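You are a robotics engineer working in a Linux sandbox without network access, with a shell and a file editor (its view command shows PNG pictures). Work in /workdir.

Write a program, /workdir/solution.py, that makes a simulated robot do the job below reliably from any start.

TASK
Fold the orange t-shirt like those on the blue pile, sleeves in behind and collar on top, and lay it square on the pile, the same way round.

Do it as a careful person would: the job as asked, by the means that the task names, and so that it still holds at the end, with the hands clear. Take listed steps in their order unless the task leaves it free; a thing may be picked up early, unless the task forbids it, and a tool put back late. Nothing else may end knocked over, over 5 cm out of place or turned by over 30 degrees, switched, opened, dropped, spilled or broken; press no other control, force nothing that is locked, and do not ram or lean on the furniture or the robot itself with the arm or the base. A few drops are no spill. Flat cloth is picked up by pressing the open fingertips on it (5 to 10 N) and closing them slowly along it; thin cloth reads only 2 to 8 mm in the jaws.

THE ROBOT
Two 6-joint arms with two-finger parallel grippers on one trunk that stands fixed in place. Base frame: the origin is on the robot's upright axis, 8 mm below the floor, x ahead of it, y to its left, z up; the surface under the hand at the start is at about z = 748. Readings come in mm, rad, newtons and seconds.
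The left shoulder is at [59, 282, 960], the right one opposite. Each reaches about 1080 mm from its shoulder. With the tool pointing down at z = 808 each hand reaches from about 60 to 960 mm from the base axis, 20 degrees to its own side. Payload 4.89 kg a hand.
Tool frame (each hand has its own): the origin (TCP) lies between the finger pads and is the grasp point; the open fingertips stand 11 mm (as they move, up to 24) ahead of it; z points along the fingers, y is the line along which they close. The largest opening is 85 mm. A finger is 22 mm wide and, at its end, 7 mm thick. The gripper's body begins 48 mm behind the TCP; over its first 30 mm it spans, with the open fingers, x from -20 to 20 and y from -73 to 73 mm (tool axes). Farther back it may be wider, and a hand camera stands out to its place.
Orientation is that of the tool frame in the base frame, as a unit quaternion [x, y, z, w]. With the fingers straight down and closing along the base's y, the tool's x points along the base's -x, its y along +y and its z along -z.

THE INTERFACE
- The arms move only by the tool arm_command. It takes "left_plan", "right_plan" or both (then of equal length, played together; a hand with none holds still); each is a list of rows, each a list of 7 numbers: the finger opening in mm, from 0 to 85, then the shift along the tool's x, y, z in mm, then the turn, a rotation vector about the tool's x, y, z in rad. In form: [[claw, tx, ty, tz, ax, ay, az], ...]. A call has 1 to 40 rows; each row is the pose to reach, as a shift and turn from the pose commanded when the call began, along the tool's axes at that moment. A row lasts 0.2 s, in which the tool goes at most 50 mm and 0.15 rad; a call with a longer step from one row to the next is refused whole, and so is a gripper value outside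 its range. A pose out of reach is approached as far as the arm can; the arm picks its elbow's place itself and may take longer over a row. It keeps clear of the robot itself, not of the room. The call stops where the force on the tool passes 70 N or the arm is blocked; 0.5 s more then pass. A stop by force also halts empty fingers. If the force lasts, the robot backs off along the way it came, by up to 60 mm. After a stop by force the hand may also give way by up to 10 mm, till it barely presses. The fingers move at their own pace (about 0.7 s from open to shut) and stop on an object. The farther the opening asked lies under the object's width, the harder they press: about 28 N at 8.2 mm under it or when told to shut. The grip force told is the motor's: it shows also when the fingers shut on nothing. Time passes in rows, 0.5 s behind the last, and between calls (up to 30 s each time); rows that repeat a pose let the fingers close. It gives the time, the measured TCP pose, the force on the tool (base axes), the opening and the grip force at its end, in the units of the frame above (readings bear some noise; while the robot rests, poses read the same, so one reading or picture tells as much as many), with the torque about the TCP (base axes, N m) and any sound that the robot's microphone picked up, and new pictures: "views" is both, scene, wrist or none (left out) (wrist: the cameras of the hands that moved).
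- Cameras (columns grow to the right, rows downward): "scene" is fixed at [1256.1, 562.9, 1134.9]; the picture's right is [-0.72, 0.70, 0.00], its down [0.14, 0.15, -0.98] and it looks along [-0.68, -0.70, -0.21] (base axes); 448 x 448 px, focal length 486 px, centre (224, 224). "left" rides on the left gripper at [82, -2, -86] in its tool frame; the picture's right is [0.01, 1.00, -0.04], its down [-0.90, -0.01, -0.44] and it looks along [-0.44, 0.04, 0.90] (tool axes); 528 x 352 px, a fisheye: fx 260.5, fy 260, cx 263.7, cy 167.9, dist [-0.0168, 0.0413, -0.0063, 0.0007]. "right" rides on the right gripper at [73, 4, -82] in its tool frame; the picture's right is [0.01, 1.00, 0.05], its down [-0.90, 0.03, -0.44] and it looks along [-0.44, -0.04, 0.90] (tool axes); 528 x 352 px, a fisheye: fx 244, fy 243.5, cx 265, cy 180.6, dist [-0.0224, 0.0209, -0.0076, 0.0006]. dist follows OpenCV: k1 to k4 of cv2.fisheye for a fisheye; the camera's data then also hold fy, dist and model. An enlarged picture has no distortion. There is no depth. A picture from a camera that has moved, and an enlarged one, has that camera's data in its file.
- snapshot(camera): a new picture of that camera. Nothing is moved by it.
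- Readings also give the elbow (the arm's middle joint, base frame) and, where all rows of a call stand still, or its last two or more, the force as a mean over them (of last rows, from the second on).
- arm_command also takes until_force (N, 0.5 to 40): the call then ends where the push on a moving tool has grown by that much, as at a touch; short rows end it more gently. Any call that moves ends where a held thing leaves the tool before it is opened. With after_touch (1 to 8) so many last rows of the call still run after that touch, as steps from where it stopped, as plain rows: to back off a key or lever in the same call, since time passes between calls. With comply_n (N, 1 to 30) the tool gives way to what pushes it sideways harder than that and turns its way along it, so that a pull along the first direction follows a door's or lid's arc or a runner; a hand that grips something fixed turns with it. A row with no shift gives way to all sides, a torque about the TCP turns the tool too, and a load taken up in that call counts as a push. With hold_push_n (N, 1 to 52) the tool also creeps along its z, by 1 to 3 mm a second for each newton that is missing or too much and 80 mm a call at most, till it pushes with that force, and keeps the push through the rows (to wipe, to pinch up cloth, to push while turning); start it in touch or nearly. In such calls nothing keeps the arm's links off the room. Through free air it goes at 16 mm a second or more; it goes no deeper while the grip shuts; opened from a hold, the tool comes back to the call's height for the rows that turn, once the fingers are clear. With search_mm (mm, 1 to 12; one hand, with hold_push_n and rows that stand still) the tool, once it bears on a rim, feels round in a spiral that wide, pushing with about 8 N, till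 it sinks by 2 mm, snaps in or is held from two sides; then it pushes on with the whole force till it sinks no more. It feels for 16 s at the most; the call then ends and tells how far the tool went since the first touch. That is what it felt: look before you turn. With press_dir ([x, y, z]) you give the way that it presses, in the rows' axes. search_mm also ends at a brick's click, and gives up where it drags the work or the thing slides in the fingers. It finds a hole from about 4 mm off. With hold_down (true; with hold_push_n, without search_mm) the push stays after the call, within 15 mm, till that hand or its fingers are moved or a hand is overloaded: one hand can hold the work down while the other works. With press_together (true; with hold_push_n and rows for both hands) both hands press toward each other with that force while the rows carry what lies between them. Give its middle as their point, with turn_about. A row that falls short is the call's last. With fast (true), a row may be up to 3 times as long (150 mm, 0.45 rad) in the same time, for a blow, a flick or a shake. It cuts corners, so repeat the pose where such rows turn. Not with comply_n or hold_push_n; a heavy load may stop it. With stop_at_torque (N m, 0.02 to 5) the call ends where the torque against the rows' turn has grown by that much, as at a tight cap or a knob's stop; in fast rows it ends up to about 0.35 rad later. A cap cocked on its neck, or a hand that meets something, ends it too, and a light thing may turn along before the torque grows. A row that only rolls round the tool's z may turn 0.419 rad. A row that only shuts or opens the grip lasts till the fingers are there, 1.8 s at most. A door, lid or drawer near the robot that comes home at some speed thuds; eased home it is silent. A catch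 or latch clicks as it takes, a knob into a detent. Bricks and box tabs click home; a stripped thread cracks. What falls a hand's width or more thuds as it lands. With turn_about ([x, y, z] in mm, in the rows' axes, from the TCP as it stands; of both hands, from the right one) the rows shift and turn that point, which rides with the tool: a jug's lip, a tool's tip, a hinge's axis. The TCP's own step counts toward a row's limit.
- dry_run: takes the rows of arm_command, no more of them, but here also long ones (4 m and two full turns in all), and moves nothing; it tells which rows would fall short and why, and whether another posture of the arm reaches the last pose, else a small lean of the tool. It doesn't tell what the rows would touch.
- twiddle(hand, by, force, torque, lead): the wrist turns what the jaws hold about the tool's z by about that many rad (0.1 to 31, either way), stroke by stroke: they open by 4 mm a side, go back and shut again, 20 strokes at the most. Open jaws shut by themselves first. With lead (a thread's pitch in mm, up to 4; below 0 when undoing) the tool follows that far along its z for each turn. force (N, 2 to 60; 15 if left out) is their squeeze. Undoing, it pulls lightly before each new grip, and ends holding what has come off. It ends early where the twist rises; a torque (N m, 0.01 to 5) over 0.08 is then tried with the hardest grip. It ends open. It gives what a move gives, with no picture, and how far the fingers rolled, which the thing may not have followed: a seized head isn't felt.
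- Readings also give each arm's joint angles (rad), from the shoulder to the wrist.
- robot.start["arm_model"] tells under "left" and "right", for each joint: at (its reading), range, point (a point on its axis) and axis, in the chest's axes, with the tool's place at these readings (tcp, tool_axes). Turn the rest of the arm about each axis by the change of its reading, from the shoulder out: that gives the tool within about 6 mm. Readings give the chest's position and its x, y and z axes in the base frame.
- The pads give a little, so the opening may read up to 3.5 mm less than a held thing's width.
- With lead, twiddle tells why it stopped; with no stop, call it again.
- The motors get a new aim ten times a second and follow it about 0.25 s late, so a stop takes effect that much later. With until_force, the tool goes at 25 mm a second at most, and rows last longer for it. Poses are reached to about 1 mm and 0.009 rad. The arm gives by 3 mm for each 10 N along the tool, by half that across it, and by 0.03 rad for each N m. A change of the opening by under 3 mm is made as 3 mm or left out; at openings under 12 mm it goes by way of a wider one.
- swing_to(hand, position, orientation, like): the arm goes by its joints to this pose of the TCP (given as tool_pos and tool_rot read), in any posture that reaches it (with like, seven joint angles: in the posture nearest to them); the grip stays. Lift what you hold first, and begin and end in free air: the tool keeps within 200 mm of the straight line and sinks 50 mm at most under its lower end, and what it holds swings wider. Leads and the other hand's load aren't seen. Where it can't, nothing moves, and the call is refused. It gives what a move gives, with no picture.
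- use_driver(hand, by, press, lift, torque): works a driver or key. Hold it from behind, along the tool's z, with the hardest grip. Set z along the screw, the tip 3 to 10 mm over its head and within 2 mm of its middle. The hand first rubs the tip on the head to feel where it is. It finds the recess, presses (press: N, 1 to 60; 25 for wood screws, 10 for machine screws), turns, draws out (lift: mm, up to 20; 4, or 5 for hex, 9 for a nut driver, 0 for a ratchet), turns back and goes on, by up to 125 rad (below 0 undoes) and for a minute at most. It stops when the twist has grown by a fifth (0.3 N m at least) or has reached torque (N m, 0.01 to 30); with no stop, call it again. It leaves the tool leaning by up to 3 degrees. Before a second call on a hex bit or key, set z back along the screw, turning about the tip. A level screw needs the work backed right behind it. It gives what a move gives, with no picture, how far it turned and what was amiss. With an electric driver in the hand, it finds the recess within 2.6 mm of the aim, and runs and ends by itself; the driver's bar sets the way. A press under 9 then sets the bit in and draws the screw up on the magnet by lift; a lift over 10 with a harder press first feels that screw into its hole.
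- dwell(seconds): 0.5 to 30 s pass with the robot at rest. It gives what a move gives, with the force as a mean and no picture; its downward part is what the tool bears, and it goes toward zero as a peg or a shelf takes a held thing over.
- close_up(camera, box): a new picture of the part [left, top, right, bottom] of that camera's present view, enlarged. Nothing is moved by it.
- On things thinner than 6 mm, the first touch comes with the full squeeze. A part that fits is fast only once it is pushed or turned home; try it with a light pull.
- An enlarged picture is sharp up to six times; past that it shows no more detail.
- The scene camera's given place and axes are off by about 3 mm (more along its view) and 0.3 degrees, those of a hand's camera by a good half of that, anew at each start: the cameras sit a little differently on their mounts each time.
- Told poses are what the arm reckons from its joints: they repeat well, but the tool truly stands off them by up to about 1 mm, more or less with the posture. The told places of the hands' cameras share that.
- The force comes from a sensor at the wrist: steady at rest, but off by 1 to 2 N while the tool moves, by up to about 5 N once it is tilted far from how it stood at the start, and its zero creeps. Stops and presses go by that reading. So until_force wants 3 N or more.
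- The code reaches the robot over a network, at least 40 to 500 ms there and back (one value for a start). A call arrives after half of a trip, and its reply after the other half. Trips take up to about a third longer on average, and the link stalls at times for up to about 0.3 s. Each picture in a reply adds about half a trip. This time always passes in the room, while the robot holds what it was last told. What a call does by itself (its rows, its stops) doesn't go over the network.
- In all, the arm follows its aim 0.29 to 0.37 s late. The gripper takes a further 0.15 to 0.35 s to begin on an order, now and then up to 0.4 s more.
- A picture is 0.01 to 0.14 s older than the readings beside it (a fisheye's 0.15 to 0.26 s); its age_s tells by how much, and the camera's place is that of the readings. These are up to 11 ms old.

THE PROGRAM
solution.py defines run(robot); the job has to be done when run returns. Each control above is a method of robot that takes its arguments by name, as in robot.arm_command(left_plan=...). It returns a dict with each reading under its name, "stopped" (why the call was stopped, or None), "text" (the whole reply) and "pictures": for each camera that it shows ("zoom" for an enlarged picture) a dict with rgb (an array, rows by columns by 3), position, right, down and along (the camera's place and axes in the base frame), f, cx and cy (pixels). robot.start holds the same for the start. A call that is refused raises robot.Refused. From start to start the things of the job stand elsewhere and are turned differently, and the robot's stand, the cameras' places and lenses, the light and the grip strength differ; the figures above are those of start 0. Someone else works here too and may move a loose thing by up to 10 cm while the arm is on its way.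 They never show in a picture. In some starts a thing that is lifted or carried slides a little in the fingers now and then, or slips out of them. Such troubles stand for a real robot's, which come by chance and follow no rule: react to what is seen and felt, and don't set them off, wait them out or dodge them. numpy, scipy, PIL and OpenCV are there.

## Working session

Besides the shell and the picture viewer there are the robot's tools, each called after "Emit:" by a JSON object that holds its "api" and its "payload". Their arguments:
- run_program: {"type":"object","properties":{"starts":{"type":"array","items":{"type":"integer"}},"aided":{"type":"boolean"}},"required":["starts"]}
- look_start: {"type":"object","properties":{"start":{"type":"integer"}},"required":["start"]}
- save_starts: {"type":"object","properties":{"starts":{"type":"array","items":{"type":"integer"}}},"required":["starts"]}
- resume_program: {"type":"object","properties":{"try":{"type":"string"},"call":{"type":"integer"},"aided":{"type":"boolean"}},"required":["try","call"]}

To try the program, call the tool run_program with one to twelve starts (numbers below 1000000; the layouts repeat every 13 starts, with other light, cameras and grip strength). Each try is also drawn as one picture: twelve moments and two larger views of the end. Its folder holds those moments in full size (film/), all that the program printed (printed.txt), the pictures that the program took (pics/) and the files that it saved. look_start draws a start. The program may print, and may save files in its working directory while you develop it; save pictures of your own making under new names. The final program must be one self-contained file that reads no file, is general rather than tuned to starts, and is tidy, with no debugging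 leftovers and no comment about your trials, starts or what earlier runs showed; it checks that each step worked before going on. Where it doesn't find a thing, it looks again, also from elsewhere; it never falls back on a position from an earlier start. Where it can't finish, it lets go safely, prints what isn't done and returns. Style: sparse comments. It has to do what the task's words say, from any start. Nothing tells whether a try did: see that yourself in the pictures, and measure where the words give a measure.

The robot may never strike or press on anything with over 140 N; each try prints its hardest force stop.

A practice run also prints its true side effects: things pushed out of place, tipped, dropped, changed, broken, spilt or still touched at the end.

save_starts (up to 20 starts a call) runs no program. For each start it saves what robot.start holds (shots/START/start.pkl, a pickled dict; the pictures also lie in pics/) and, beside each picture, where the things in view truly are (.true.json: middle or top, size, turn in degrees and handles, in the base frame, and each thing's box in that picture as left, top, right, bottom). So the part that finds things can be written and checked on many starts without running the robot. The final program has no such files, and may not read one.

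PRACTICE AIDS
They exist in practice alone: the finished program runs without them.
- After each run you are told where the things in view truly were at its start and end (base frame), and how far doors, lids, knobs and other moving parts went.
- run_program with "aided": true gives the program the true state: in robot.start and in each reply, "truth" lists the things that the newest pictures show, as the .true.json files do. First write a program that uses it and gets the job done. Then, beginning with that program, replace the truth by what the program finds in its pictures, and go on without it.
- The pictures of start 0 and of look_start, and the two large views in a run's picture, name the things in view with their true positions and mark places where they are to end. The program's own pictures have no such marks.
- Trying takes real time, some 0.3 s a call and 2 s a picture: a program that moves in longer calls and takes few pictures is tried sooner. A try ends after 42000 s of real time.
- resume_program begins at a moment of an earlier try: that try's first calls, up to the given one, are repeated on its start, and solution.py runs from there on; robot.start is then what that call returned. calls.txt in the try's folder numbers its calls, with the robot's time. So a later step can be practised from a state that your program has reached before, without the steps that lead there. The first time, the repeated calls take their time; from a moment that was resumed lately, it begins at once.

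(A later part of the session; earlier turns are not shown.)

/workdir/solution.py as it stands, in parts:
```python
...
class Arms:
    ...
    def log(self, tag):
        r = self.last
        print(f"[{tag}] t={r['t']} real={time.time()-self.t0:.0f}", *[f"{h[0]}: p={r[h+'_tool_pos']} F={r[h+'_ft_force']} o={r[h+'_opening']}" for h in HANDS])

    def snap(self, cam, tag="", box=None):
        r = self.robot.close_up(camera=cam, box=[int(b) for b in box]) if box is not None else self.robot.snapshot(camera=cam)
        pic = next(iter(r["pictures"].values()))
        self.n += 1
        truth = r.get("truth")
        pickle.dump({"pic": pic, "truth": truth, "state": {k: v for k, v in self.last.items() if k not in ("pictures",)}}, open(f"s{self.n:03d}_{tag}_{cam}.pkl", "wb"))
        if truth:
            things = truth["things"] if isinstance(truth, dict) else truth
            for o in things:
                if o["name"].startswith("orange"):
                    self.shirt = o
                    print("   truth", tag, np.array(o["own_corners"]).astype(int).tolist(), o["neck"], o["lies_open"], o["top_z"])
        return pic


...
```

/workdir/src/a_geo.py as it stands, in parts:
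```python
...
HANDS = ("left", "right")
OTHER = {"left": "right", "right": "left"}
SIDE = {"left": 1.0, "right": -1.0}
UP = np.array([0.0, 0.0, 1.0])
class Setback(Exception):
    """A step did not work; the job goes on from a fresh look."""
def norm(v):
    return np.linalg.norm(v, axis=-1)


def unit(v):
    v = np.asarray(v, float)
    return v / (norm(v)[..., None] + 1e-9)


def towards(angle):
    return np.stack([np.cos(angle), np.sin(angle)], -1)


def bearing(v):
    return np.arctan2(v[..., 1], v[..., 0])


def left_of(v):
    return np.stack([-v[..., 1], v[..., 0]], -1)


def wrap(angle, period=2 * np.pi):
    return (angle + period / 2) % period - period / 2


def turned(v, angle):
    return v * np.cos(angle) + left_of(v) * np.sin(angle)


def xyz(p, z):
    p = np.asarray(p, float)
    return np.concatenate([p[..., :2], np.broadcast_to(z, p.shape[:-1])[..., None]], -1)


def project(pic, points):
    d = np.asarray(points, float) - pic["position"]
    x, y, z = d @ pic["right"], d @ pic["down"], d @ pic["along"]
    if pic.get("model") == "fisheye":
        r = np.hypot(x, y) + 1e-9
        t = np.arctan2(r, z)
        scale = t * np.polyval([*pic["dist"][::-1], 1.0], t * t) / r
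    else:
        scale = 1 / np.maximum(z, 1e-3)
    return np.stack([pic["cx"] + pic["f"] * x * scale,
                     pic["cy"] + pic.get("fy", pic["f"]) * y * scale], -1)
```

```bash
cd /workdir && cat > src/b_kin.py <<'EOF'


# ---------------------------------------------------------------- arms

BASE = {h: np.array([60.0, 420.0 * SIDE[h], 960.0]) for h in HANDS}
UPPER_ARM, FOREARM, OFFSET, WRIST, TOOL, FINGER = 425.0, 392.0, 138.0, 100.0, 242.0, 23.5
# Balls round the fingers (3), camera, gripper (2), wrist (3), forearm (3), elbow (2), upper arm.
RADII = np.array([16, 24, 24, 26, 42, 44, 62, 62, 62, 50, 50, 50, 70, 75, 60.0])


def heading(hand, p):
    """The direction of the arm's plane when its wrist stands over p."""
    d = np.asarray(p, float)[..., :2] - BASE[hand][:2]
    return bearing(d) + SIDE[hand] * np.arcsin(np.minimum(1.0, OFFSET / norm(d)))


def orient(yaw, lean):
    """Fingers down, the camera looking along yaw, then leaned so that they point toward lean."""
    lean = np.asarray(lean, float)
    return Rot.from_rotvec(xyz(-left_of(lean), 0.0)) * Rot.from_euler("z", yaw) * Rot.from_quat([0, 1, 0, 0])


def tip_to_tcp(axes):
    """From the place where the shut fingertips would touch a table to the TCP."""
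    x, y, z = axes[..., 0], axes[..., 1], axes[..., 2]
    corner = xyz(8.0 * x * np.tanh(x[..., 2:] / 0.2), 11.0 * abs(x[..., 2]) + 4.0 * abs(y[..., 2]))
    return corner - FINGER * z


def arm_shape(hand, tcp, axes):
    """The balls' middles, and by how many mm the pose lies outside the arm's easy range."""
    x, y, z = axes[..., 0], axes[..., 1], axes[..., 2]
    wrist = tcp - TOOL * z
    angle = heading(hand, wrist)
    ahead, across = xyz(towards(angle), 0.0), xyz(left_of(towards(angle)), 0.0)
    bend = np.cross(z, across)
    knuckle = wrist - WRIST * unit(bend)
    out = SIDE[hand] * across
    shoulder = BASE[hand] - OFFSET * out
    span = knuckle - shoulder
    length, forward = norm(span), (span * ahead).sum(-1)
    rise = np.arctan2(span[..., 2], forward) + np.arccos(
        np.clip((UPPER_ARM ** 2 + length ** 2 - FOREARM ** 2) / (2 * UPPER_ARM * length), -1, 1))
    elbow = shoulder + UPPER_ARM * (np.cos(rise)[..., None] * ahead + np.sin(rise)[..., None] * UP)
    a, b = knuckle + 127 * out, elbow + 130 * out
    balls = np.stack([tcp + 7 * z, tcp - 45 * z + 30 * y, tcp - 45 * z - 30 * y, tcp + 84 * x - 96 * z,
                      tcp - 90 * z, tcp - 160 * z, wrist, knuckle, a,
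                      *(a + k * (b - a) for k in (0.25, 0.5, 0.75)), b, elbow, (elbow + shoulder) / 2], -2)
    roll = np.arctan2((x * across).sum(-1), (y * across).sum(-1))
    excess = [length - 806, 300 - length, 170 - forward, 200 * (0.45 - norm(bend)), 100 * (abs(roll) - 2.85)]
    return balls, np.maximum(excess, 0).sum(0)
EOF
cat > dev/cal.py <<'EOF'
exec(open('src/a_geo.py').read()+open('src/b_kin.py').read())
import pickle,glob,re
res=[]
for f in glob.glob('runs/014*/dry.pkl'):
    for pl,ml,ps,mr,t,el in pickle.load(open(f,'rb')):
        L,_=arm_shape('left',pl,ml);R,ex=arm_shape('right',ps,np.broadcast_to(mr,(40,3,3)))
        g=norm(R[:,:,None]-L[None,None])-RADII[:,None]-RADII[None]
        m=re.search(r'\(row (\d+): ([^;]*)',t)
        if m and 'other arm' in m.group(2):
            k=int(m.group(1))-1
            res.append((round(g[k].min()),k,tuple(map(int,np.unravel_index(g[k].argmin(),g[k].shape)))))
        elif m: print(m.group(0),ex[int(m.group(1))-1].round(),end='|')
print(norm(L[12]-el))
r=sorted([x for x in res if x[1]>0]);print(len(r),r[:5],r[-25:],np.median([x[0] for x in r]))
print([x[0] for x in res if x[1]==0])
EOF
python3 dev/cal.py
```

```text
(row 1: joint 3 at its end (1 is at the shoulder) 39.0|(row 1: joint 3 at its end (1 is at the shoulder) 147.0|(row 1: joint 3 at its end (1 is at the shoulder) 29.0|0.5612659941224794
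95 [(-54, 29, (4, 3)), (-51, 39, (6, 7)), (-50, 31, (6, 6)), (-50, 37, (6, 7)), (-48, 29, (6, 6))] [(-38, 37, (6, 6)), (-37, 27, (6, 6)), (-37, 28, (6, 6)), (-37, 32, (6, 6)), (-37, 32, (6, 6)), (-37, 32, (6, 7)), (-37, 36, (4, 4)), (-37, 37, (4, 4)), (-37, 37, (4, 4)), (-37, 37, (6, 7)), (-36, 24, (6, 6)), (-36, 25, (6, 7)), (-36, 32, (6, 6)), (-36, 35, (6, 6)), (-36, 35, (6, 6)), (-35, 36, (6, 6)), (-34, 34, (6, 6)), (-33, 29, (4, 2)), (-33, 30, (6, 6)), (-29, 25, (6, 7)), (-29, 33, (6, 6)), (-28, 23, (5, 6)), (-28, 23, (6, 6)), (-28, 34, (4, 4)), (-26, 20, (6, 6))] -41.0
[]
```

```bash
cd /workdir && cat > src/c_arms.py <<'EOF'


Aim = namedtuple("Aim", "tip yaw claw lean", defaults=(None,) * 4)
LEANS = np.array(list(itertools.product((-0.2, 0, 0.14, 0.27, 0.39, 0.5, 0.6, 0.7, 0.9, 1.15),
                                        (-0.45, -0.2, 0, 0.2, 0.45))))


class Arms:
    """Moves the fingertips in the bench's frame and picks leans that keep the arms clear.

    A leg maps a hand to its Aim; it may also give "step" (mm a row) or "rows" (at least so many).
    """

    def __init__(self, robot, bench):
        self.robot, self.bench, self.reply = robot, bench, robot.start
        self.claw = {h: float(np.clip(self.opening(h), 0, 85)) for h in HANDS}
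        self.sent = {h: self.measured(h) for h in HANDS}
        self.bias = dict.fromkeys(HANDS, 0.0)

    def opening(self, hand):
        return self.reply[hand + "_opening"]

    def holds(self, hand):
        return self.claw[hand] == 0 and self.opening(hand) > 0.6

    def force(self, hand):
        return np.array(self.reply[hand + "_ft_force"], float)

    def measured(self, hand):
        return np.array(self.reply[hand + "_tool_pos"], float), Rot.from_quat(self.reply[hand + "_tool_rot"])

    def now(self, hand):
        tcp, rot = self.sent[hand]
        axes = rot.as_matrix()
        lean = unit(axes[:2, 2]) * np.arccos(np.clip(-axes[2, 2], -1, 1))
        tip = tcp - tip_to_tcp(axes) - self.bias[hand] * UP
        ahead = heading(hand, tip)
        yaw = ahead + wrap(-(orient(ahead, lean).inv() * rot).as_rotvec()[2])
        return Aim(self.bench.local(tip), yaw - self.bench.angle, self.claw[hand], turned(lean, -self.bench.angle))

    def pose(self, hand, tip, yaw, lean):
        rot = orient(yaw + self.bench.angle, turned(np.asarray(lean, float), self.bench.angle))
        return self.bench.world(tip) + self.bias[hand] * UP + tip_to_tcp(rot.as_matrix()), rot

    def ahead(self, hand, p):
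        return heading(hand, self.bench.world(xyz(p, 0.0))) - self.bench.angle

    def spare(self, hand, p):
        """How much farther than p the hand could reach on the bench."""
        return 1045.0 - norm((self.bench.world(xyz(p, 0.0)) - BASE[hand])[..., :2])

    def shape(self, hand, tip, yaw, lean):
        tcp, rot = self.pose(hand, tip, yaw, lean)
        balls, excess = arm_shape(hand, tcp, rot.as_matrix())
        balls = self.bench.local(balls)
        return balls, excess + self.bench.intrusion(balls[..., 1:, :], RADII[1:])

    def waypoints(self, legs, at):
        points = []
        for leg in legs:
            goal = {}
            for h in HANDS:
                aim = leg.get(h, Aim())
                goal[h] = Aim(*(a if b is None else b for a, b in zip(at[h][:3], aim)), aim.lean)
            count = max(1, *(int(np.ceil(max(norm(goal[h].tip - at[h].tip) / 135,
                                             abs(goal[h].yaw - at[h].yaw) / 0.7))) for h in HANDS))
            for k in np.arange(1, count + 1) / count:
                points.append({**leg, **{h: Aim(at[h].tip + k * (goal[h].tip - at[h].tip),
                                                at[h].yaw + k * (goal[h].yaw - at[h].yaw), goal[h].claw,
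                                                goal[h].lean if k == 1 else None) for h in HANDS}})
            at = points[-1]
        return points

    def plan(self, legs, start=None):
        """The waypoints with their leans, and the worst fault (mm) that remains on the way."""
        start = start or {h: self.now(h) for h in HANDS}
        points = self.waypoints(legs, start)
        before, leans = start, [[np.array([start[h].lean], float) for h in HANDS]]
        total, steps, faults = np.zeros((1, 1)), [], []
        for point in points:
            options, balls, excess, effort, change = [], [], [], [], []
            for h, earlier in zip(HANDS, leans[-1]):
                tip, yaw, _, fixed = point[h]
                lean = turned(LEANS, self.ahead(h, tip)) if fixed is None else np.array([fixed], float)
                shape, fault = self.shape(h, tip, yaw, lean)
                way = norm(tip - before[h].tip) + 0.3 * norm(point[OTHER[h]].tip - before[OTHER[h]].tip)
                options.append(lean)
                balls.append(shape.reshape(-1, 3).astype(np.float32))
                excess.append(fault)
                effort.append(norm(lean) ** 2 * (1.0 if tip[2] < 20 else 0.3))
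                change.append(norm(earlier[:, None] - lean) ** 2 * 150 / (way + 3))
            fault = excess[0][:, None] + excess[1] + self.overlap(*balls)
            first = total[:, None, :] + change[0][:, :, None]
            second = first.min(0)[:, :, None] + change[1][None]
            total = second.min(1) + effort[0][:, None] + effort[1] + 2.0 * fault
            steps.append((first.argmin(0), second.argmin(1)))
            faults.append(fault)
            leans.append(options)
            before = point
        i, j = np.unravel_index(total.argmin(), total.shape)
        worst = 0.0
        for point, options, fault, (first, second) in list(zip(points, leans[1:], faults, steps))[::-1]:
            worst = max(worst, fault[i, j])
            for h, lean in zip(HANDS, (options[0][i], options[1][j])):
                point[h] = point[h]._replace(lean=lean)
            j = second[i, j]
            i = first[i, j]
        return [start] + points, worst

    @staticmethod
    def overlap(a, b):
        n = len(RADII)
        apart = np.sqrt(np.maximum((a * a).sum(1)[:, None] + (b * b).sum(1) - 2 * a @ b.T, 0))
        gap = (apart.reshape(len(a), -1, n) - RADII.astype(np.float32)).min(2)
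        return np.maximum(-5 - (gap.reshape(-1, n, gap.shape[1]) - RADII[:, None]).min(1), 0)

    def can(self, *legs):
        return self.plan(legs)[1] < 6

    def move(self, *legs, step=45.0, tolerance=9.0, **options):
        points, fault = self.plan(legs)
        if fault > tolerance:
            raise Setback(f"the arms have no clear way, by {fault:.0f} mm")
        rows = []
        for a, b in zip(points, points[1:]):
            count = b.get("rows", 1)
            for h in HANDS:
                (p, r), (q, s) = (self.pose(h, e[h].tip, e[h].yaw, e[h].lean) for e in (a, b))
                count = max(count, norm(b[h].tip - a[h].tip) / b.get("step", step), norm(q - p) / 46.5,
                            (r.inv() * s).magnitude() / 0.135)
            count = int(np.ceil(count - 1e-6))
            for k in np.arange(1, count + 1) / count:
                rows.append({h: (*self.pose(h, *(a[h][i] + k * (b[h][i] - a[h][i]) for i in (0, 1, 3))), b[h].claw)
                             for h in HANDS})
        for first in range(0, len(rows), 40):
            if not self.send(rows[first:first + 40], options):
                return False
        return True

    def send(self, rows, options):
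        """Plays the rows. False where a touch that was asked for ended them."""
        plans = {}
        for h in HANDS:
            origin, back = self.sent[h][0], self.sent[h][1].inv()
            plan = np.array([[c, *back.apply(p - origin), *(back * r).as_rotvec()] for p, r, c in (row[h] for row in rows)])
            if np.abs(plan - [self.claw[h], 0, 0, 0, 0, 0, 0]).max() > 1e-3 or (h == "right" and not plans):
                plans[h + "_plan"] = plan.tolist()
        self.reply = self.robot.arm_command(**plans, **options)
        why = self.reply["stopped"] or ("a pose is out of reach" if "out of reach" in self.reply["text"] else "")
        for h in HANDS:
            (p, r, claw), (q, s) = rows[-1][h], self.measured(h)
            if why:
                self.sent[h] = (q, s)
                shut = 0 in (self.claw[h], *(row[h][2] for row in rows)) and self.opening(h) < 14
                self.claw[h] = 0.0 if shut else float(np.clip(self.opening(h), 0, 85))
            else:
                pull = 0.5 if h + "_plan" in plans and self.bench.local(q)[2] > 60 and not self.holds(h) else 0.0
                self.sent[h] = (p + pull * (q - p), r * Rot.from_rotvec(pull * (r.inv() * s).as_rotvec()))
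                self.claw[h] = claw
        if why and not ("until_force" in options and "as much as was asked" in why):
            raise Setback(why)
        return not why
EOF
cat > src/d_see.py <<'EOF'


# ---------------------------------------------------------------- seeing

class Grid:
    """A raster over the bench: rows run away from the front edge (u), columns to the left (v)."""

    def __init__(self, low, high, cell):
        self.low, self.cell = np.array(low, float), cell
        self.points = np.stack(np.meshgrid(*(np.arange(a, b, cell) for a, b in zip(low, high)), indexing="ij"), -1)
        self.shape = self.points.shape[:2]

    def sample(self, image, points, order=1):
        index = (np.asarray(points)[..., :2] - self.low) / self.cell
        values = ndimage.map_coordinates(image, index.reshape(-1, 2).T, order=order, mode="nearest")
        return values.reshape(index.shape[:-1])

    def depth(self, mask):
        """The distance inside the mask's outline, negative outside."""
        inside, outside = (cv2.distanceTransform(m.astype(np.uint8), cv2.DIST_L2, 5) for m in (mask, ~mask))
        return (np.minimum(inside, 1e3) - np.minimum(outside, 1e3)) * self.cell

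    def outline(self, mask):
        """Points round the mask, 3 mm apart, counterclockwise."""
        loops = cv2.findContours(mask.astype(np.uint8), cv2.RETR_EXTERNAL, cv2.CHAIN_APPROX_NONE)[0]
        loop = max(loops, key=cv2.contourArea)[:, 0, ::-1] * self.cell + self.low
        return resample(ndimage.gaussian_filter1d(loop, 1.5, axis=0, mode="wrap"), 3.0)


def resample(loop, spacing):
    if (left_of(loop) * np.roll(loop, -1, 0)).sum() < 0:
        loop = loop[::-1]
    loop = np.vstack([loop, loop[:1]])
    way = np.r_[0, np.cumsum(norm(np.diff(loop, axis=0)))]
    at = np.linspace(0, way[-1], max(8, int(way[-1] / spacing)), endpoint=False)
    return np.stack([np.interp(at, way, c) for c in loop.T], -1)


def blur(image, sigma):
    return cv2.GaussianBlur(image.astype(np.float32), (0, 0), sigma)


def warmth(rgb):
    return (rgb[..., 0] - rgb[..., 2]) / (rgb[..., 0] + rgb[..., 2] + 12.0)


def largest(mask):
    labels, count = ndimage.label(mask)
    if not count:
        return mask
    return ndimage.binary_fill_holes(labels == 1 + np.bincount(labels.ravel())[1:].argmax())


def patch(tint, seen, cell, share):
    """The largest patch whose tint stands out from the bench's."""
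    ground = np.median(tint[seen])
    level = blur(np.where(seen, tint, ground), 22 / cell)
    core = largest(level > (ground + 2 * level.max()) / 3)
    away = ndimage.distance_transform_edt(~core) * cell
    around = seen & (away < 90) & (tint < (ground + level.max()) / 2)
    if level.max() < ground + 0.1 or not around.any():
        return np.zeros_like(seen)
    ground = np.median(tint[around])
    mask = seen & (tint > ground + share * (np.median(tint[core]) - ground))
    mask = ndimage.binary_opening(mask, iterations=2)
    return largest(ndimage.binary_propagation(core & mask, mask=mask))


class Bench:
    """The bench's frame (u from its front edge inward, v to the left, height over it) and what stands on it."""

    def __init__(self):
        self.origin, self.angle = np.array([0.0, 0.0, 748.0]), 0.0
        self.grid = Grid((-200, -760), (640, 760), 2.0)
        self.clutter = np.zeros(self.grid.shape, bool)
        self.pile = None
        self.skyline = {}
        self.room = None

    def world(self, p):
        p = np.asarray(p, float)
        return xyz(turned(p[..., :2], self.angle), p[..., 2]) + self.origin

    def local(self, p):
        p = p - self.origin
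        return xyz(turned(p[..., :2], -self.angle), p[..., 2])

    def from_above(self, pic, grid, height):
        """The picture laid on a level plane, and where the hand's own fingers leave that plane in view."""
        points = self.world(xyz(grid.points, height))
        px = project(pic, points).astype(np.float32)
        rows, columns = pic["rgb"].shape[:2]
        ray = points - pic["position"]
        seen = ((px > 1) & (px < [columns - 2, rows - 2])).all(-1) & (unit(ray) @ pic["along"] > 0.5)
        eye, ray = (pic["position"] - pic["tcp"]) @ pic["axes"], ray @ pic["axes"]
        seen &= ray[..., 0] * (17 - eye[2]) > ray[..., 2] * (13 - eye[0])
        return cv2.remap(pic["rgb"], px[..., 0], px[..., 1], cv2.INTER_LINEAR).astype(np.float32), seen

    def map_obstacles(self):
        grid = self.grid
        labels, count = ndimage.label(self.clutter)
        tall = np.r_[0, np.minimum(np.sqrt(np.bincount(labels.ravel())[1:]) * grid.cell * 0.8, 100)][labels]
        tall[self.pile.inside(grid.points) > -5] = self.pile.height
        self.room = -grid.depth(tall > 0)
        for radius in np.unique(RADII):
            disc = cv2.getStructuringElement(cv2.MORPH_ELLIPSE, (int(0.8 * radius) | 1,) * 2)
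            self.skyline[radius] = cv2.dilate(tall.astype(np.uint8), disc)

    def intrusion(self, balls, radii):
        """How deep the balls reach into the bench, the things on it, or the space beyond the pile."""
        u, v, z = np.moveaxis(balls, -1, 0)
        floor = np.zeros_like(z)
        if self.skyline:
            floor = np.stack([self.grid.sample(self.skyline[r], balls[..., k, :], 0) for k, r in enumerate(radii)], -1)
        depth = np.minimum(floor + 10.0 + radii - z, u + radii + 10)
        if self.pile:
            side = np.sign(self.pile.middle[1])
            depth = np.maximum(depth, np.minimum(side * (v - self.pile.middle[1]) + radii - 170, u + radii + 110))
        return np.maximum(depth.max(-1), 0)


def find_edge(views, grid):
    """The bench's front edge, a long line between warm floor and grey top: its normal's angle and offset."""
    spots, slopes = [], []
    for rgb, seen in views:
        slope = -np.stack(np.gradient(blur(warmth(rgb), 1.5)), -1)
        size, way = norm(slope), unit(slope) * grid.cell
        crest = (size > 0.012) & ndimage.binary_erosion(seen, iterations=6)
        for k in (1, -1):
            crest &= size >= grid.sample(size, grid.points + k * way)
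        spots.append(grid.points[crest])
        slopes.append(unit(slope[crest]))
    spots, slopes = np.vstack(spots), np.vstack(slopes)
    best = (0, 0.0, 0.0)
    for angle in np.arange(-1.2, 1.2, 0.01):
        votes, bins = np.histogram(spots[slopes @ towards(angle) > 0.95] @ towards(angle), np.arange(-100, 1100, 4))
        votes = np.convolve(votes, [1, 1, 1], "same")
        best = max(best, (votes.max(), angle, bins[votes.argmax()] + 2.0))
    votes, angle, offset = best
    if votes * grid.cell < 400:
        return None
    for band in (12, 7):
        line = spots[(abs(spots @ towards(angle) - offset) < band) & (slopes @ towards(angle) > 0.9)]
        angle += wrap(bearing(np.linalg.eigh(np.cov(line.T))[1][:, 0]) - angle, np.pi)
        offset = line.mean(0) @ towards(angle)
    return angle, offset


def find_clutter(rgb, region, cell):
    light = np.log(blur(rgb, 1.2) + 30)
    sharp = np.sqrt(sum(g ** 2 for g in np.gradient(light, axis=(0, 1)))).max(-1)
    mask = ndimage.binary_fill_holes(ndimage.binary_closing((sharp > 0.05) & region, iterations=3))
    labels, _ = ndimage.label(mask)
    return mask & (np.bincount(labels.ravel())[labels] * cell ** 2 > 700)


class Oblong(namedtuple("Oblong", "middle angle size height")):
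    """A folded shirt: angle points to its collar, size is (length, width)."""

    def own(self, points):
        return turned(points - self.middle, -self.angle)

    def place(self, points):
        return turned(np.asarray(points, float), self.angle) + self.middle

    def inside(self, points):
        return (self.size / 2 - abs(self.own(points))).min(-1)


def fit_oblong(outline, height):
    """Squares up on the straight sides; the collar is the end with the notch."""
    sides = unit(np.roll(outline, -6, 0) - np.roll(outline, 6, 0))
    angle = np.angle(np.exp(4j * bearing(sides)).sum()) / 4
    for _ in range(3):
        off = wrap(bearing(sides) - angle, np.pi / 2)
        angle += off[abs(off) < max(0.15, np.median(abs(off)))].mean()

    def notch(a):
        p = turned(outline, -a)
        p = p - (p.max(0) + p.min(0)) / 2
        return p[:, 0].max() - p[(p[:, 0] > 0) & (abs(p[:, 1]) < 20), 0].mean()

    angle = wrap(max(angle + np.arange(4) * np.pi / 2, key=notch))
    p = turned(outline, -angle)
    return Oblong(turned((p.max(0) + p.min(0)) / 2, angle), angle, np.ptp(p, axis=0), height)
EOF
cat > src/f_eyes.py <<'EOF'


class Eyes:
    def __init__(self, robot, arms, bench):
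        self.robot, self.arms, self.bench = robot, arms, bench
        self.posts = {}

    def picture(self, hand, wide=None, points=None):
        """A hand camera's picture or, given its wide one, an enlargement that holds the points."""
        if wide is None:
            pic = self.robot.snapshot(camera=hand)["pictures"][hand]
        else:
            px = project(wide, self.bench.world(points))
            frame = np.array(wide["rgb"].shape[1::-1])
            half = np.clip(np.ptp(px, axis=0).max() / 2 + 10, 30, frame.min() / 2)
            middle = np.clip((px.max(0) + px.min(0)) / 2, half, frame - half)
            box = [int(round(c)) for c in (*(middle - half), *(middle + half))]
            pic = self.robot.close_up(camera=hand, box=box)["pictures"]["zoom"]
        tcp, rot = self.arms.measured(hand)
        return {**pic, "tcp": tcp, "axes": rot.as_matrix()}

    def post(self, hand, wish, far):
        """The reachable place nearest to the wish from which the camera sees the bench as far as u = far."""
        shifts = np.array(list(itertools.product(range(-360, 121, 30), range(-300, 301, 50), [0])), float)
        for tip in wish + shifts[np.argsort(norm(shifts))]:
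            pitch = 0.0
            for _ in range(4):
                eye = tip[[0, 2]] + turned(np.array([-80.0, 108.0]), pitch)
                pitch = max(0.0, np.arctan2(far - eye[0], eye[1]) - 0.53)
            if self.arms.shape(hand, tip, 0.0, [pitch, 0.0])[1] == 0:
                return Aim(tip, 0.0, 85.0, np.array([pitch, 0.0]))
        raise Setback("there is no place to look from")

    def overview(self, grid):
        pics = [self.picture(h) for h in HANDS]
        return pics, [self.bench.from_above(pic, grid, 0.0) for pic in pics]

    def patches(self, views, sign):
        """The orange (sign 1) or blue (sign -1) patch in each view."""
        grid = self.bench.grid
        top = (grid.points[..., 0] > 8) & (grid.points[..., 0] < 560)
        return [patch(sign * blur(warmth(rgb), 1), seen & top, grid.cell, 0.4) for rgb, seen in views]

    def common(self, masks):
        both = np.all(masks, 0)
        mask = both if both.sum() * self.bench.grid.cell ** 2 > 8000 else max(masks, key=np.sum)
        return mask if mask.sum() * self.bench.grid.cell ** 2 > 8000 else None

    def find_bench(self):
        arms, bench, grid = self.arms, self.bench, self.bench.grid
        floor = Grid((250, -700), (1150, 700), 2.5)
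        arms.move({h: Aim(xyz(arms.now(h).tip, max(arms.now(h).tip[2], 330.0))) for h in HANDS}, tolerance=40)
        for x, pitch, yaw in ((500, 0.25, 0.0), (440, 0.1, 0.4), (520, 0.4, -0.4)):
            bench.origin, bench.angle = np.array([0.0, 0.0, bench.origin[2]]), 0.0
            arms.move({h: Aim(np.array([x, 160 * SIDE[h], 540.0]), yaw, 85.0, pitch * towards(yaw)) for h in HANDS},
                      tolerance=40)
            pics, views = self.overview(floor)
            edge = find_edge(views, floor)
            if edge is None:
                continue
            bench.origin, bench.angle = xyz(edge[1] * towards(edge[0]), bench.origin[2]), edge[0]
            views = [bench.from_above(pic, grid, 25.0) for pic in pics]
            shirt, pile = (self.common(self.patches(views, sign)) for sign in (1, -1))
            if shirt is not None and pile is not None:
                break
        else:
            raise Setback("the bench with the orange shirt and the blue pile is not to be seen")
        shift = np.array([0.0, grid.points[shirt][:, 1].mean()])
        bench.origin = bench.world(xyz(shift, 0.0))
        bench.pile = fit_oblong(grid.outline(pile) - shift, 70.0)
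        self.posts = {h: self.post(h, np.array([40.0, 150 * SIDE[h], 530.0]), 560) for h in HANDS}
        self.feel_bench(self.scan()[1])
        arms.move(self.posts)
        edge = find_edge(self.overview(grid)[1], grid)
        if edge and abs(edge[1]) < 40:
            bench.origin, bench.angle = bench.world(xyz(edge[1] * towards(edge[0]), 0.0)), bench.angle + edge[0]
        self.look_at_pile()
        self.feel_pile()
        self.look_at_pile()

    def feel(self, hand, spot, high, low):
        arms, yaw = self.arms, self.arms.ahead(hand, spot)
        arms.move({hand: Aim(xyz(spot, high + 90), yaw, 0.0)}, {hand: Aim(xyz(spot, high))})
        if arms.move({hand: Aim(xyz(spot, low), lean=arms.now(hand).lean)}, step=2.5, until_force=3.0):
            raise Setback("nothing was felt under the hand")
        height = arms.now(hand).tip[2]
        arms.move({hand: Aim(xyz(spot, high + 90))}, self.posts)
        return height

    def feel_bench(self, shirt):
        arms, bench, grid = self.arms, self.bench, self.bench.grid
        bare = np.minimum.reduce([bench.room - 20, -grid.depth(shirt), 1.5 * grid.points[..., 0]])
        heights = {}
        for h in HANDS:
            merit = np.minimum(bare, 70) + 0.3 * np.minimum(arms.spare(h, grid.points), 140) - 0.05 * norm(grid.points)
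            heights[h] = self.feel(h, grid.points.reshape(-1, 2)[merit.argmax()], 35.0, -50.0)
        mean = np.mean(list(heights.values()))
        bench.origin = bench.origin + mean * UP
        arms.bias = {h: heights[h] - mean for h in HANDS}
        self.posts = {h: self.post(h, np.array([40.0, 150 * SIDE[h], 530.0]), 560) for h in HANDS}

    def pile_hand(self):
        return max(HANDS, key=lambda h: self.arms.spare(h, self.bench.pile.place([90, 0])))

    def feel_pile(self):
        bench = self.bench
        bench.pile = bench.pile._replace(height=self.feel(self.pile_hand(), bench.pile.middle, 110.0, 5.0))

    def scan(self):
        """Looks from both posts, brings the map of the bench up to date and finds the orange patch."""
        bench, grid = self.bench, self.bench.grid
        self.arms.move(self.posts, tolerance=25)
        pics, views = self.overview(grid)
        oranges, blues = self.patches(views, 1), self.patches(views, -1)
        shirt = self.common(oranges)
        if shirt is None:
            raise Setback("the orange shirt is not to be seen on the bench")
        clear = (grid.depth(np.any(oranges + blues, 0)) < -22) & (grid.points[..., 0] > 14)
        clear &= ndimage.binary_erosion(views[0][1] & views[1][1], iterations=5)
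        found = [find_clutter(rgb, clear, grid.cell) for rgb, _ in views]
        bench.clutter = np.where(clear, ndimage.binary_opening(np.all(found, 0), iterations=2), bench.clutter)
        bench.map_obstacles()
        return pics, shirt

    def view_pile(self, lift=0.0):
        pile, hand = self.bench.pile, self.pile_hand()
        self.arms.move({hand: self.post(hand, xyz(pile.middle + [10, 0], 400.0), pile.middle[0] + 230)})
        grid = Grid(pile.middle - 260, pile.middle + 260, 1.0)
        return grid, *self.bench.from_above(self.picture(hand), grid, pile.height + lift)

    def look_at_pile(self):
        bench = self.bench
        for _ in range(3):
            grid, rgb, seen = self.view_pile(-5.0)
            mask = patch(-blur(warmth(rgb), 1), seen & (grid.points[..., 0] > 0), grid.cell, 0.5)
            if mask.sum() < 8000:
                raise Setback("the blue pile is not to be seen")
            before, bench.pile = bench.pile, fit_oblong(grid.outline(mask), bench.pile.height)
            bench.map_obstacles()
            if norm(bench.pile.middle - before.middle) < 35:
                break
EOF
cat > dev/hooks.py <<'EOF'


# ---- dev hooks
import pickle, time
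_T0 = time.time()
_N = [0]
_pic = Eyes.picture
def _picture(self, hand, wide=None, points=None):
    keep = {}
    class R:
        def __getattr__(s, name):
            def f(**k):
                keep["r"] = getattr(robot, name)(**k)
                return keep["r"]
            return f
    robot, self.robot = self.robot, R()
    try:
        pic = _pic(self, hand, wide, points)
    finally:
        self.robot = robot
    _N[0] += 1
    tr = keep["r"].get("truth")
    tr = (tr["things"] if isinstance(tr, dict) else tr) if tr else []
    self.truth = next((o for o in tr if o["name"].startswith("orange")), getattr(self, "truth", None))
    pickle.dump({"pic": pic, "truth": tr, "origin": self.bench.origin, "angle": self.bench.angle}, open(f"p{_N[0]:03d}_{hand}{'' if wide is None else '_z'}.pkl", "wb"))
    return pic
Eyes.picture = _picture
_LOG = open("log.txt", "w")
def dbg(*a):
    print(*a, file=_LOG, flush=True)
_send = Arms.send
def _send2(self, rows, options):
    try:
        return _send(self, rows, options)
    except Setback as e:
        dbg("   SETBACK", str(e)[:120], [l[:160] for l in self.reply["text"].split("\n") if "out of reach" in l])
        raise
    finally:
        r = self.reply
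        dbg(f"   t={r['t']} real={time.time()-_T0:.0f} n={len(rows)}", *[f"{h[0]}: {self.now(h).tip.round(1).tolist()} y={self.now(h).yaw:.2f} ln={self.now(h).lean.round(2).tolist()} e={norm(self.sent[h][0]-self.measured(h)[0]):.1f} F={r[h+'_ft_force']} o={r[h+'_opening']}" for h in HANDS],
            [l[:100] for l in r["text"].split("\n") if "sound" in l or "heard" in l] or "")
Arms.send = _send2
def save_img(name, im):
    cv2.imwrite(name + ".png", np.ascontiguousarray(np.clip(im, 0, 255).astype(np.uint8)[::-1, ::-1, ::-1]))
def save_map(eyes, name="map"):
    b = eyes.bench
    pics, shirt = eyes.scan()
    im = np.mean([b.from_above(p, b.grid, 0.0)[0] * (0.5 + 0.5 * b.from_above(p, b.grid, 0.0)[1][..., None]) for p in pics], 0)
    for m, c in ((shirt, (255, 0, 255)), (b.clutter, (255, 0, 0)), (b.pile.inside(b.grid.points) > 0, (255, 255, 0)), (b.grid.points[..., 0] > 0, (0, 255, 0)), (norm(b.grid.points - b.pile.place([90, 0])) < 12, (255, 255, 0))):
        im[m & ~ndimage.binary_erosion(m)] = c
    save_img(name, im)
EOF
cat > dev/t1.py <<'EOF'

def run(robot):
    bench = Bench(); arms = Arms(robot, bench); eyes = Eyes(robot, arms, bench)
    eyes.find_bench()
    save_map(eyes)
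    p = bench.pile
    print(bench.origin.round(1), round(bench.angle, 3), {h: round(float(b), 1) for h, b in arms.bias.items()}, "pile", bench.world(xyz(p.middle, p.height)).round(), round(np.degrees(p.angle + bench.angle) - 90), p.size.round())
    pickle.dump(dict(origin=bench.origin, angle=bench.angle, clutter=bench.clutter, pile=tuple(p), posts={h: tuple(a) for h, a in eyes.posts.items()}, reply={k: v for k, v in arms.reply.items() if k != "pictures"}), open("bench.pkl", "wb"))
EOF
cat src/a_geo.py src/b_kin.py src/c_arms.py src/d_see.py src/f_eyes.py dev/hooks.py dev/t1.py > solution.py
cat > /tmp/t.py <<'EOF'
import pickle,time
exec(''.join(open(f'/workdir/src/{n}.py').read() for n in 'a_geo b_kin c_arms d_see f_eyes'.split()))
for i in range(13):
    class R: start=pickle.load(open(f'/workdir/shots/{i}/start.pkl','rb'))
    b=Bench();a=Arms(R,b)
    t=time.time()
    pts,f=a.plan([{h: Aim(xyz(a.now(h).tip, max(a.now(h).tip[2], 330.0))) for h in HANDS},{h: Aim(np.array([500, 160 * SIDE[h], 540.0]), 0, 85.0, .25 * towards(0)) for h in HANDS}])
    t=time.time()-t
    floor = Grid((250, -700), (1150, 700), 2.5)
    views=[b.from_above({**R.start['pictures'][h],'tcp':a.measured(h)[0],'axes':a.measured(h)[1].as_matrix()},floor,0.) for h in HANDS]
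    print(i,len(pts),f,round(t,2),find_edge(views,floor))
a.sent['left']=a.pose('left',np.array([600,100,50.]),-1.3,np.array([.3,.2]));print(a.now('left'))
EOF
python3 /tmp/t.py
```

```text
0 6 0.0 0.05 (np.float64(-0.19930226297479847), np.float64(665.7026957320937))
1 5 0.0 0.02 (np.float64(-0.7229019900558578), np.float64(611.2639150902328))
2 5 0.0 0.01 (np.float64(0.5325043200908017), np.float64(583.3222436698967))
3 4 0.0 0.01 (np.float64(0.17667817488327642), np.float64(571.2145581173556))
4 5 0.0 0.01 (np.float64(-0.09781899476802125), np.float64(590.7693834973145))
5 5 0.0 0.02 (np.float64(-0.2572900638914766), np.float64(613.9974237079972))
6 5 0.0 0.02 (np.float64(-0.13923398294950595), np.float64(568.4147735835135))
7 5 0.0 0.01 (np.float64(0.10532250444511404), np.float64(590.9610023086492))
8 5 0.0 0.01 (np.float64(0.1845524473490383), np.float64(589.1633492713307))
9 6 0.0 0.02 (np.float64(0.5222134974463242), np.float64(591.541589808902))
10 5 0.0 0.02 (np.float64(-0.19574978595102333), np.float64(654.481650208782))
11 5 0.0 0.01 (np.float64(-0.06909442057322357), np.float64(568.0522269026662))
12 5 0.0 0.01 (np.float64(-0.168355020149197), np.float64(632.1726161946027))
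Aim(tip=array([600., 100.,  50.]), yaw=np.float64(-1.2999999999999998), claw=85.0, lean=array([0.3, 0.2]))
```

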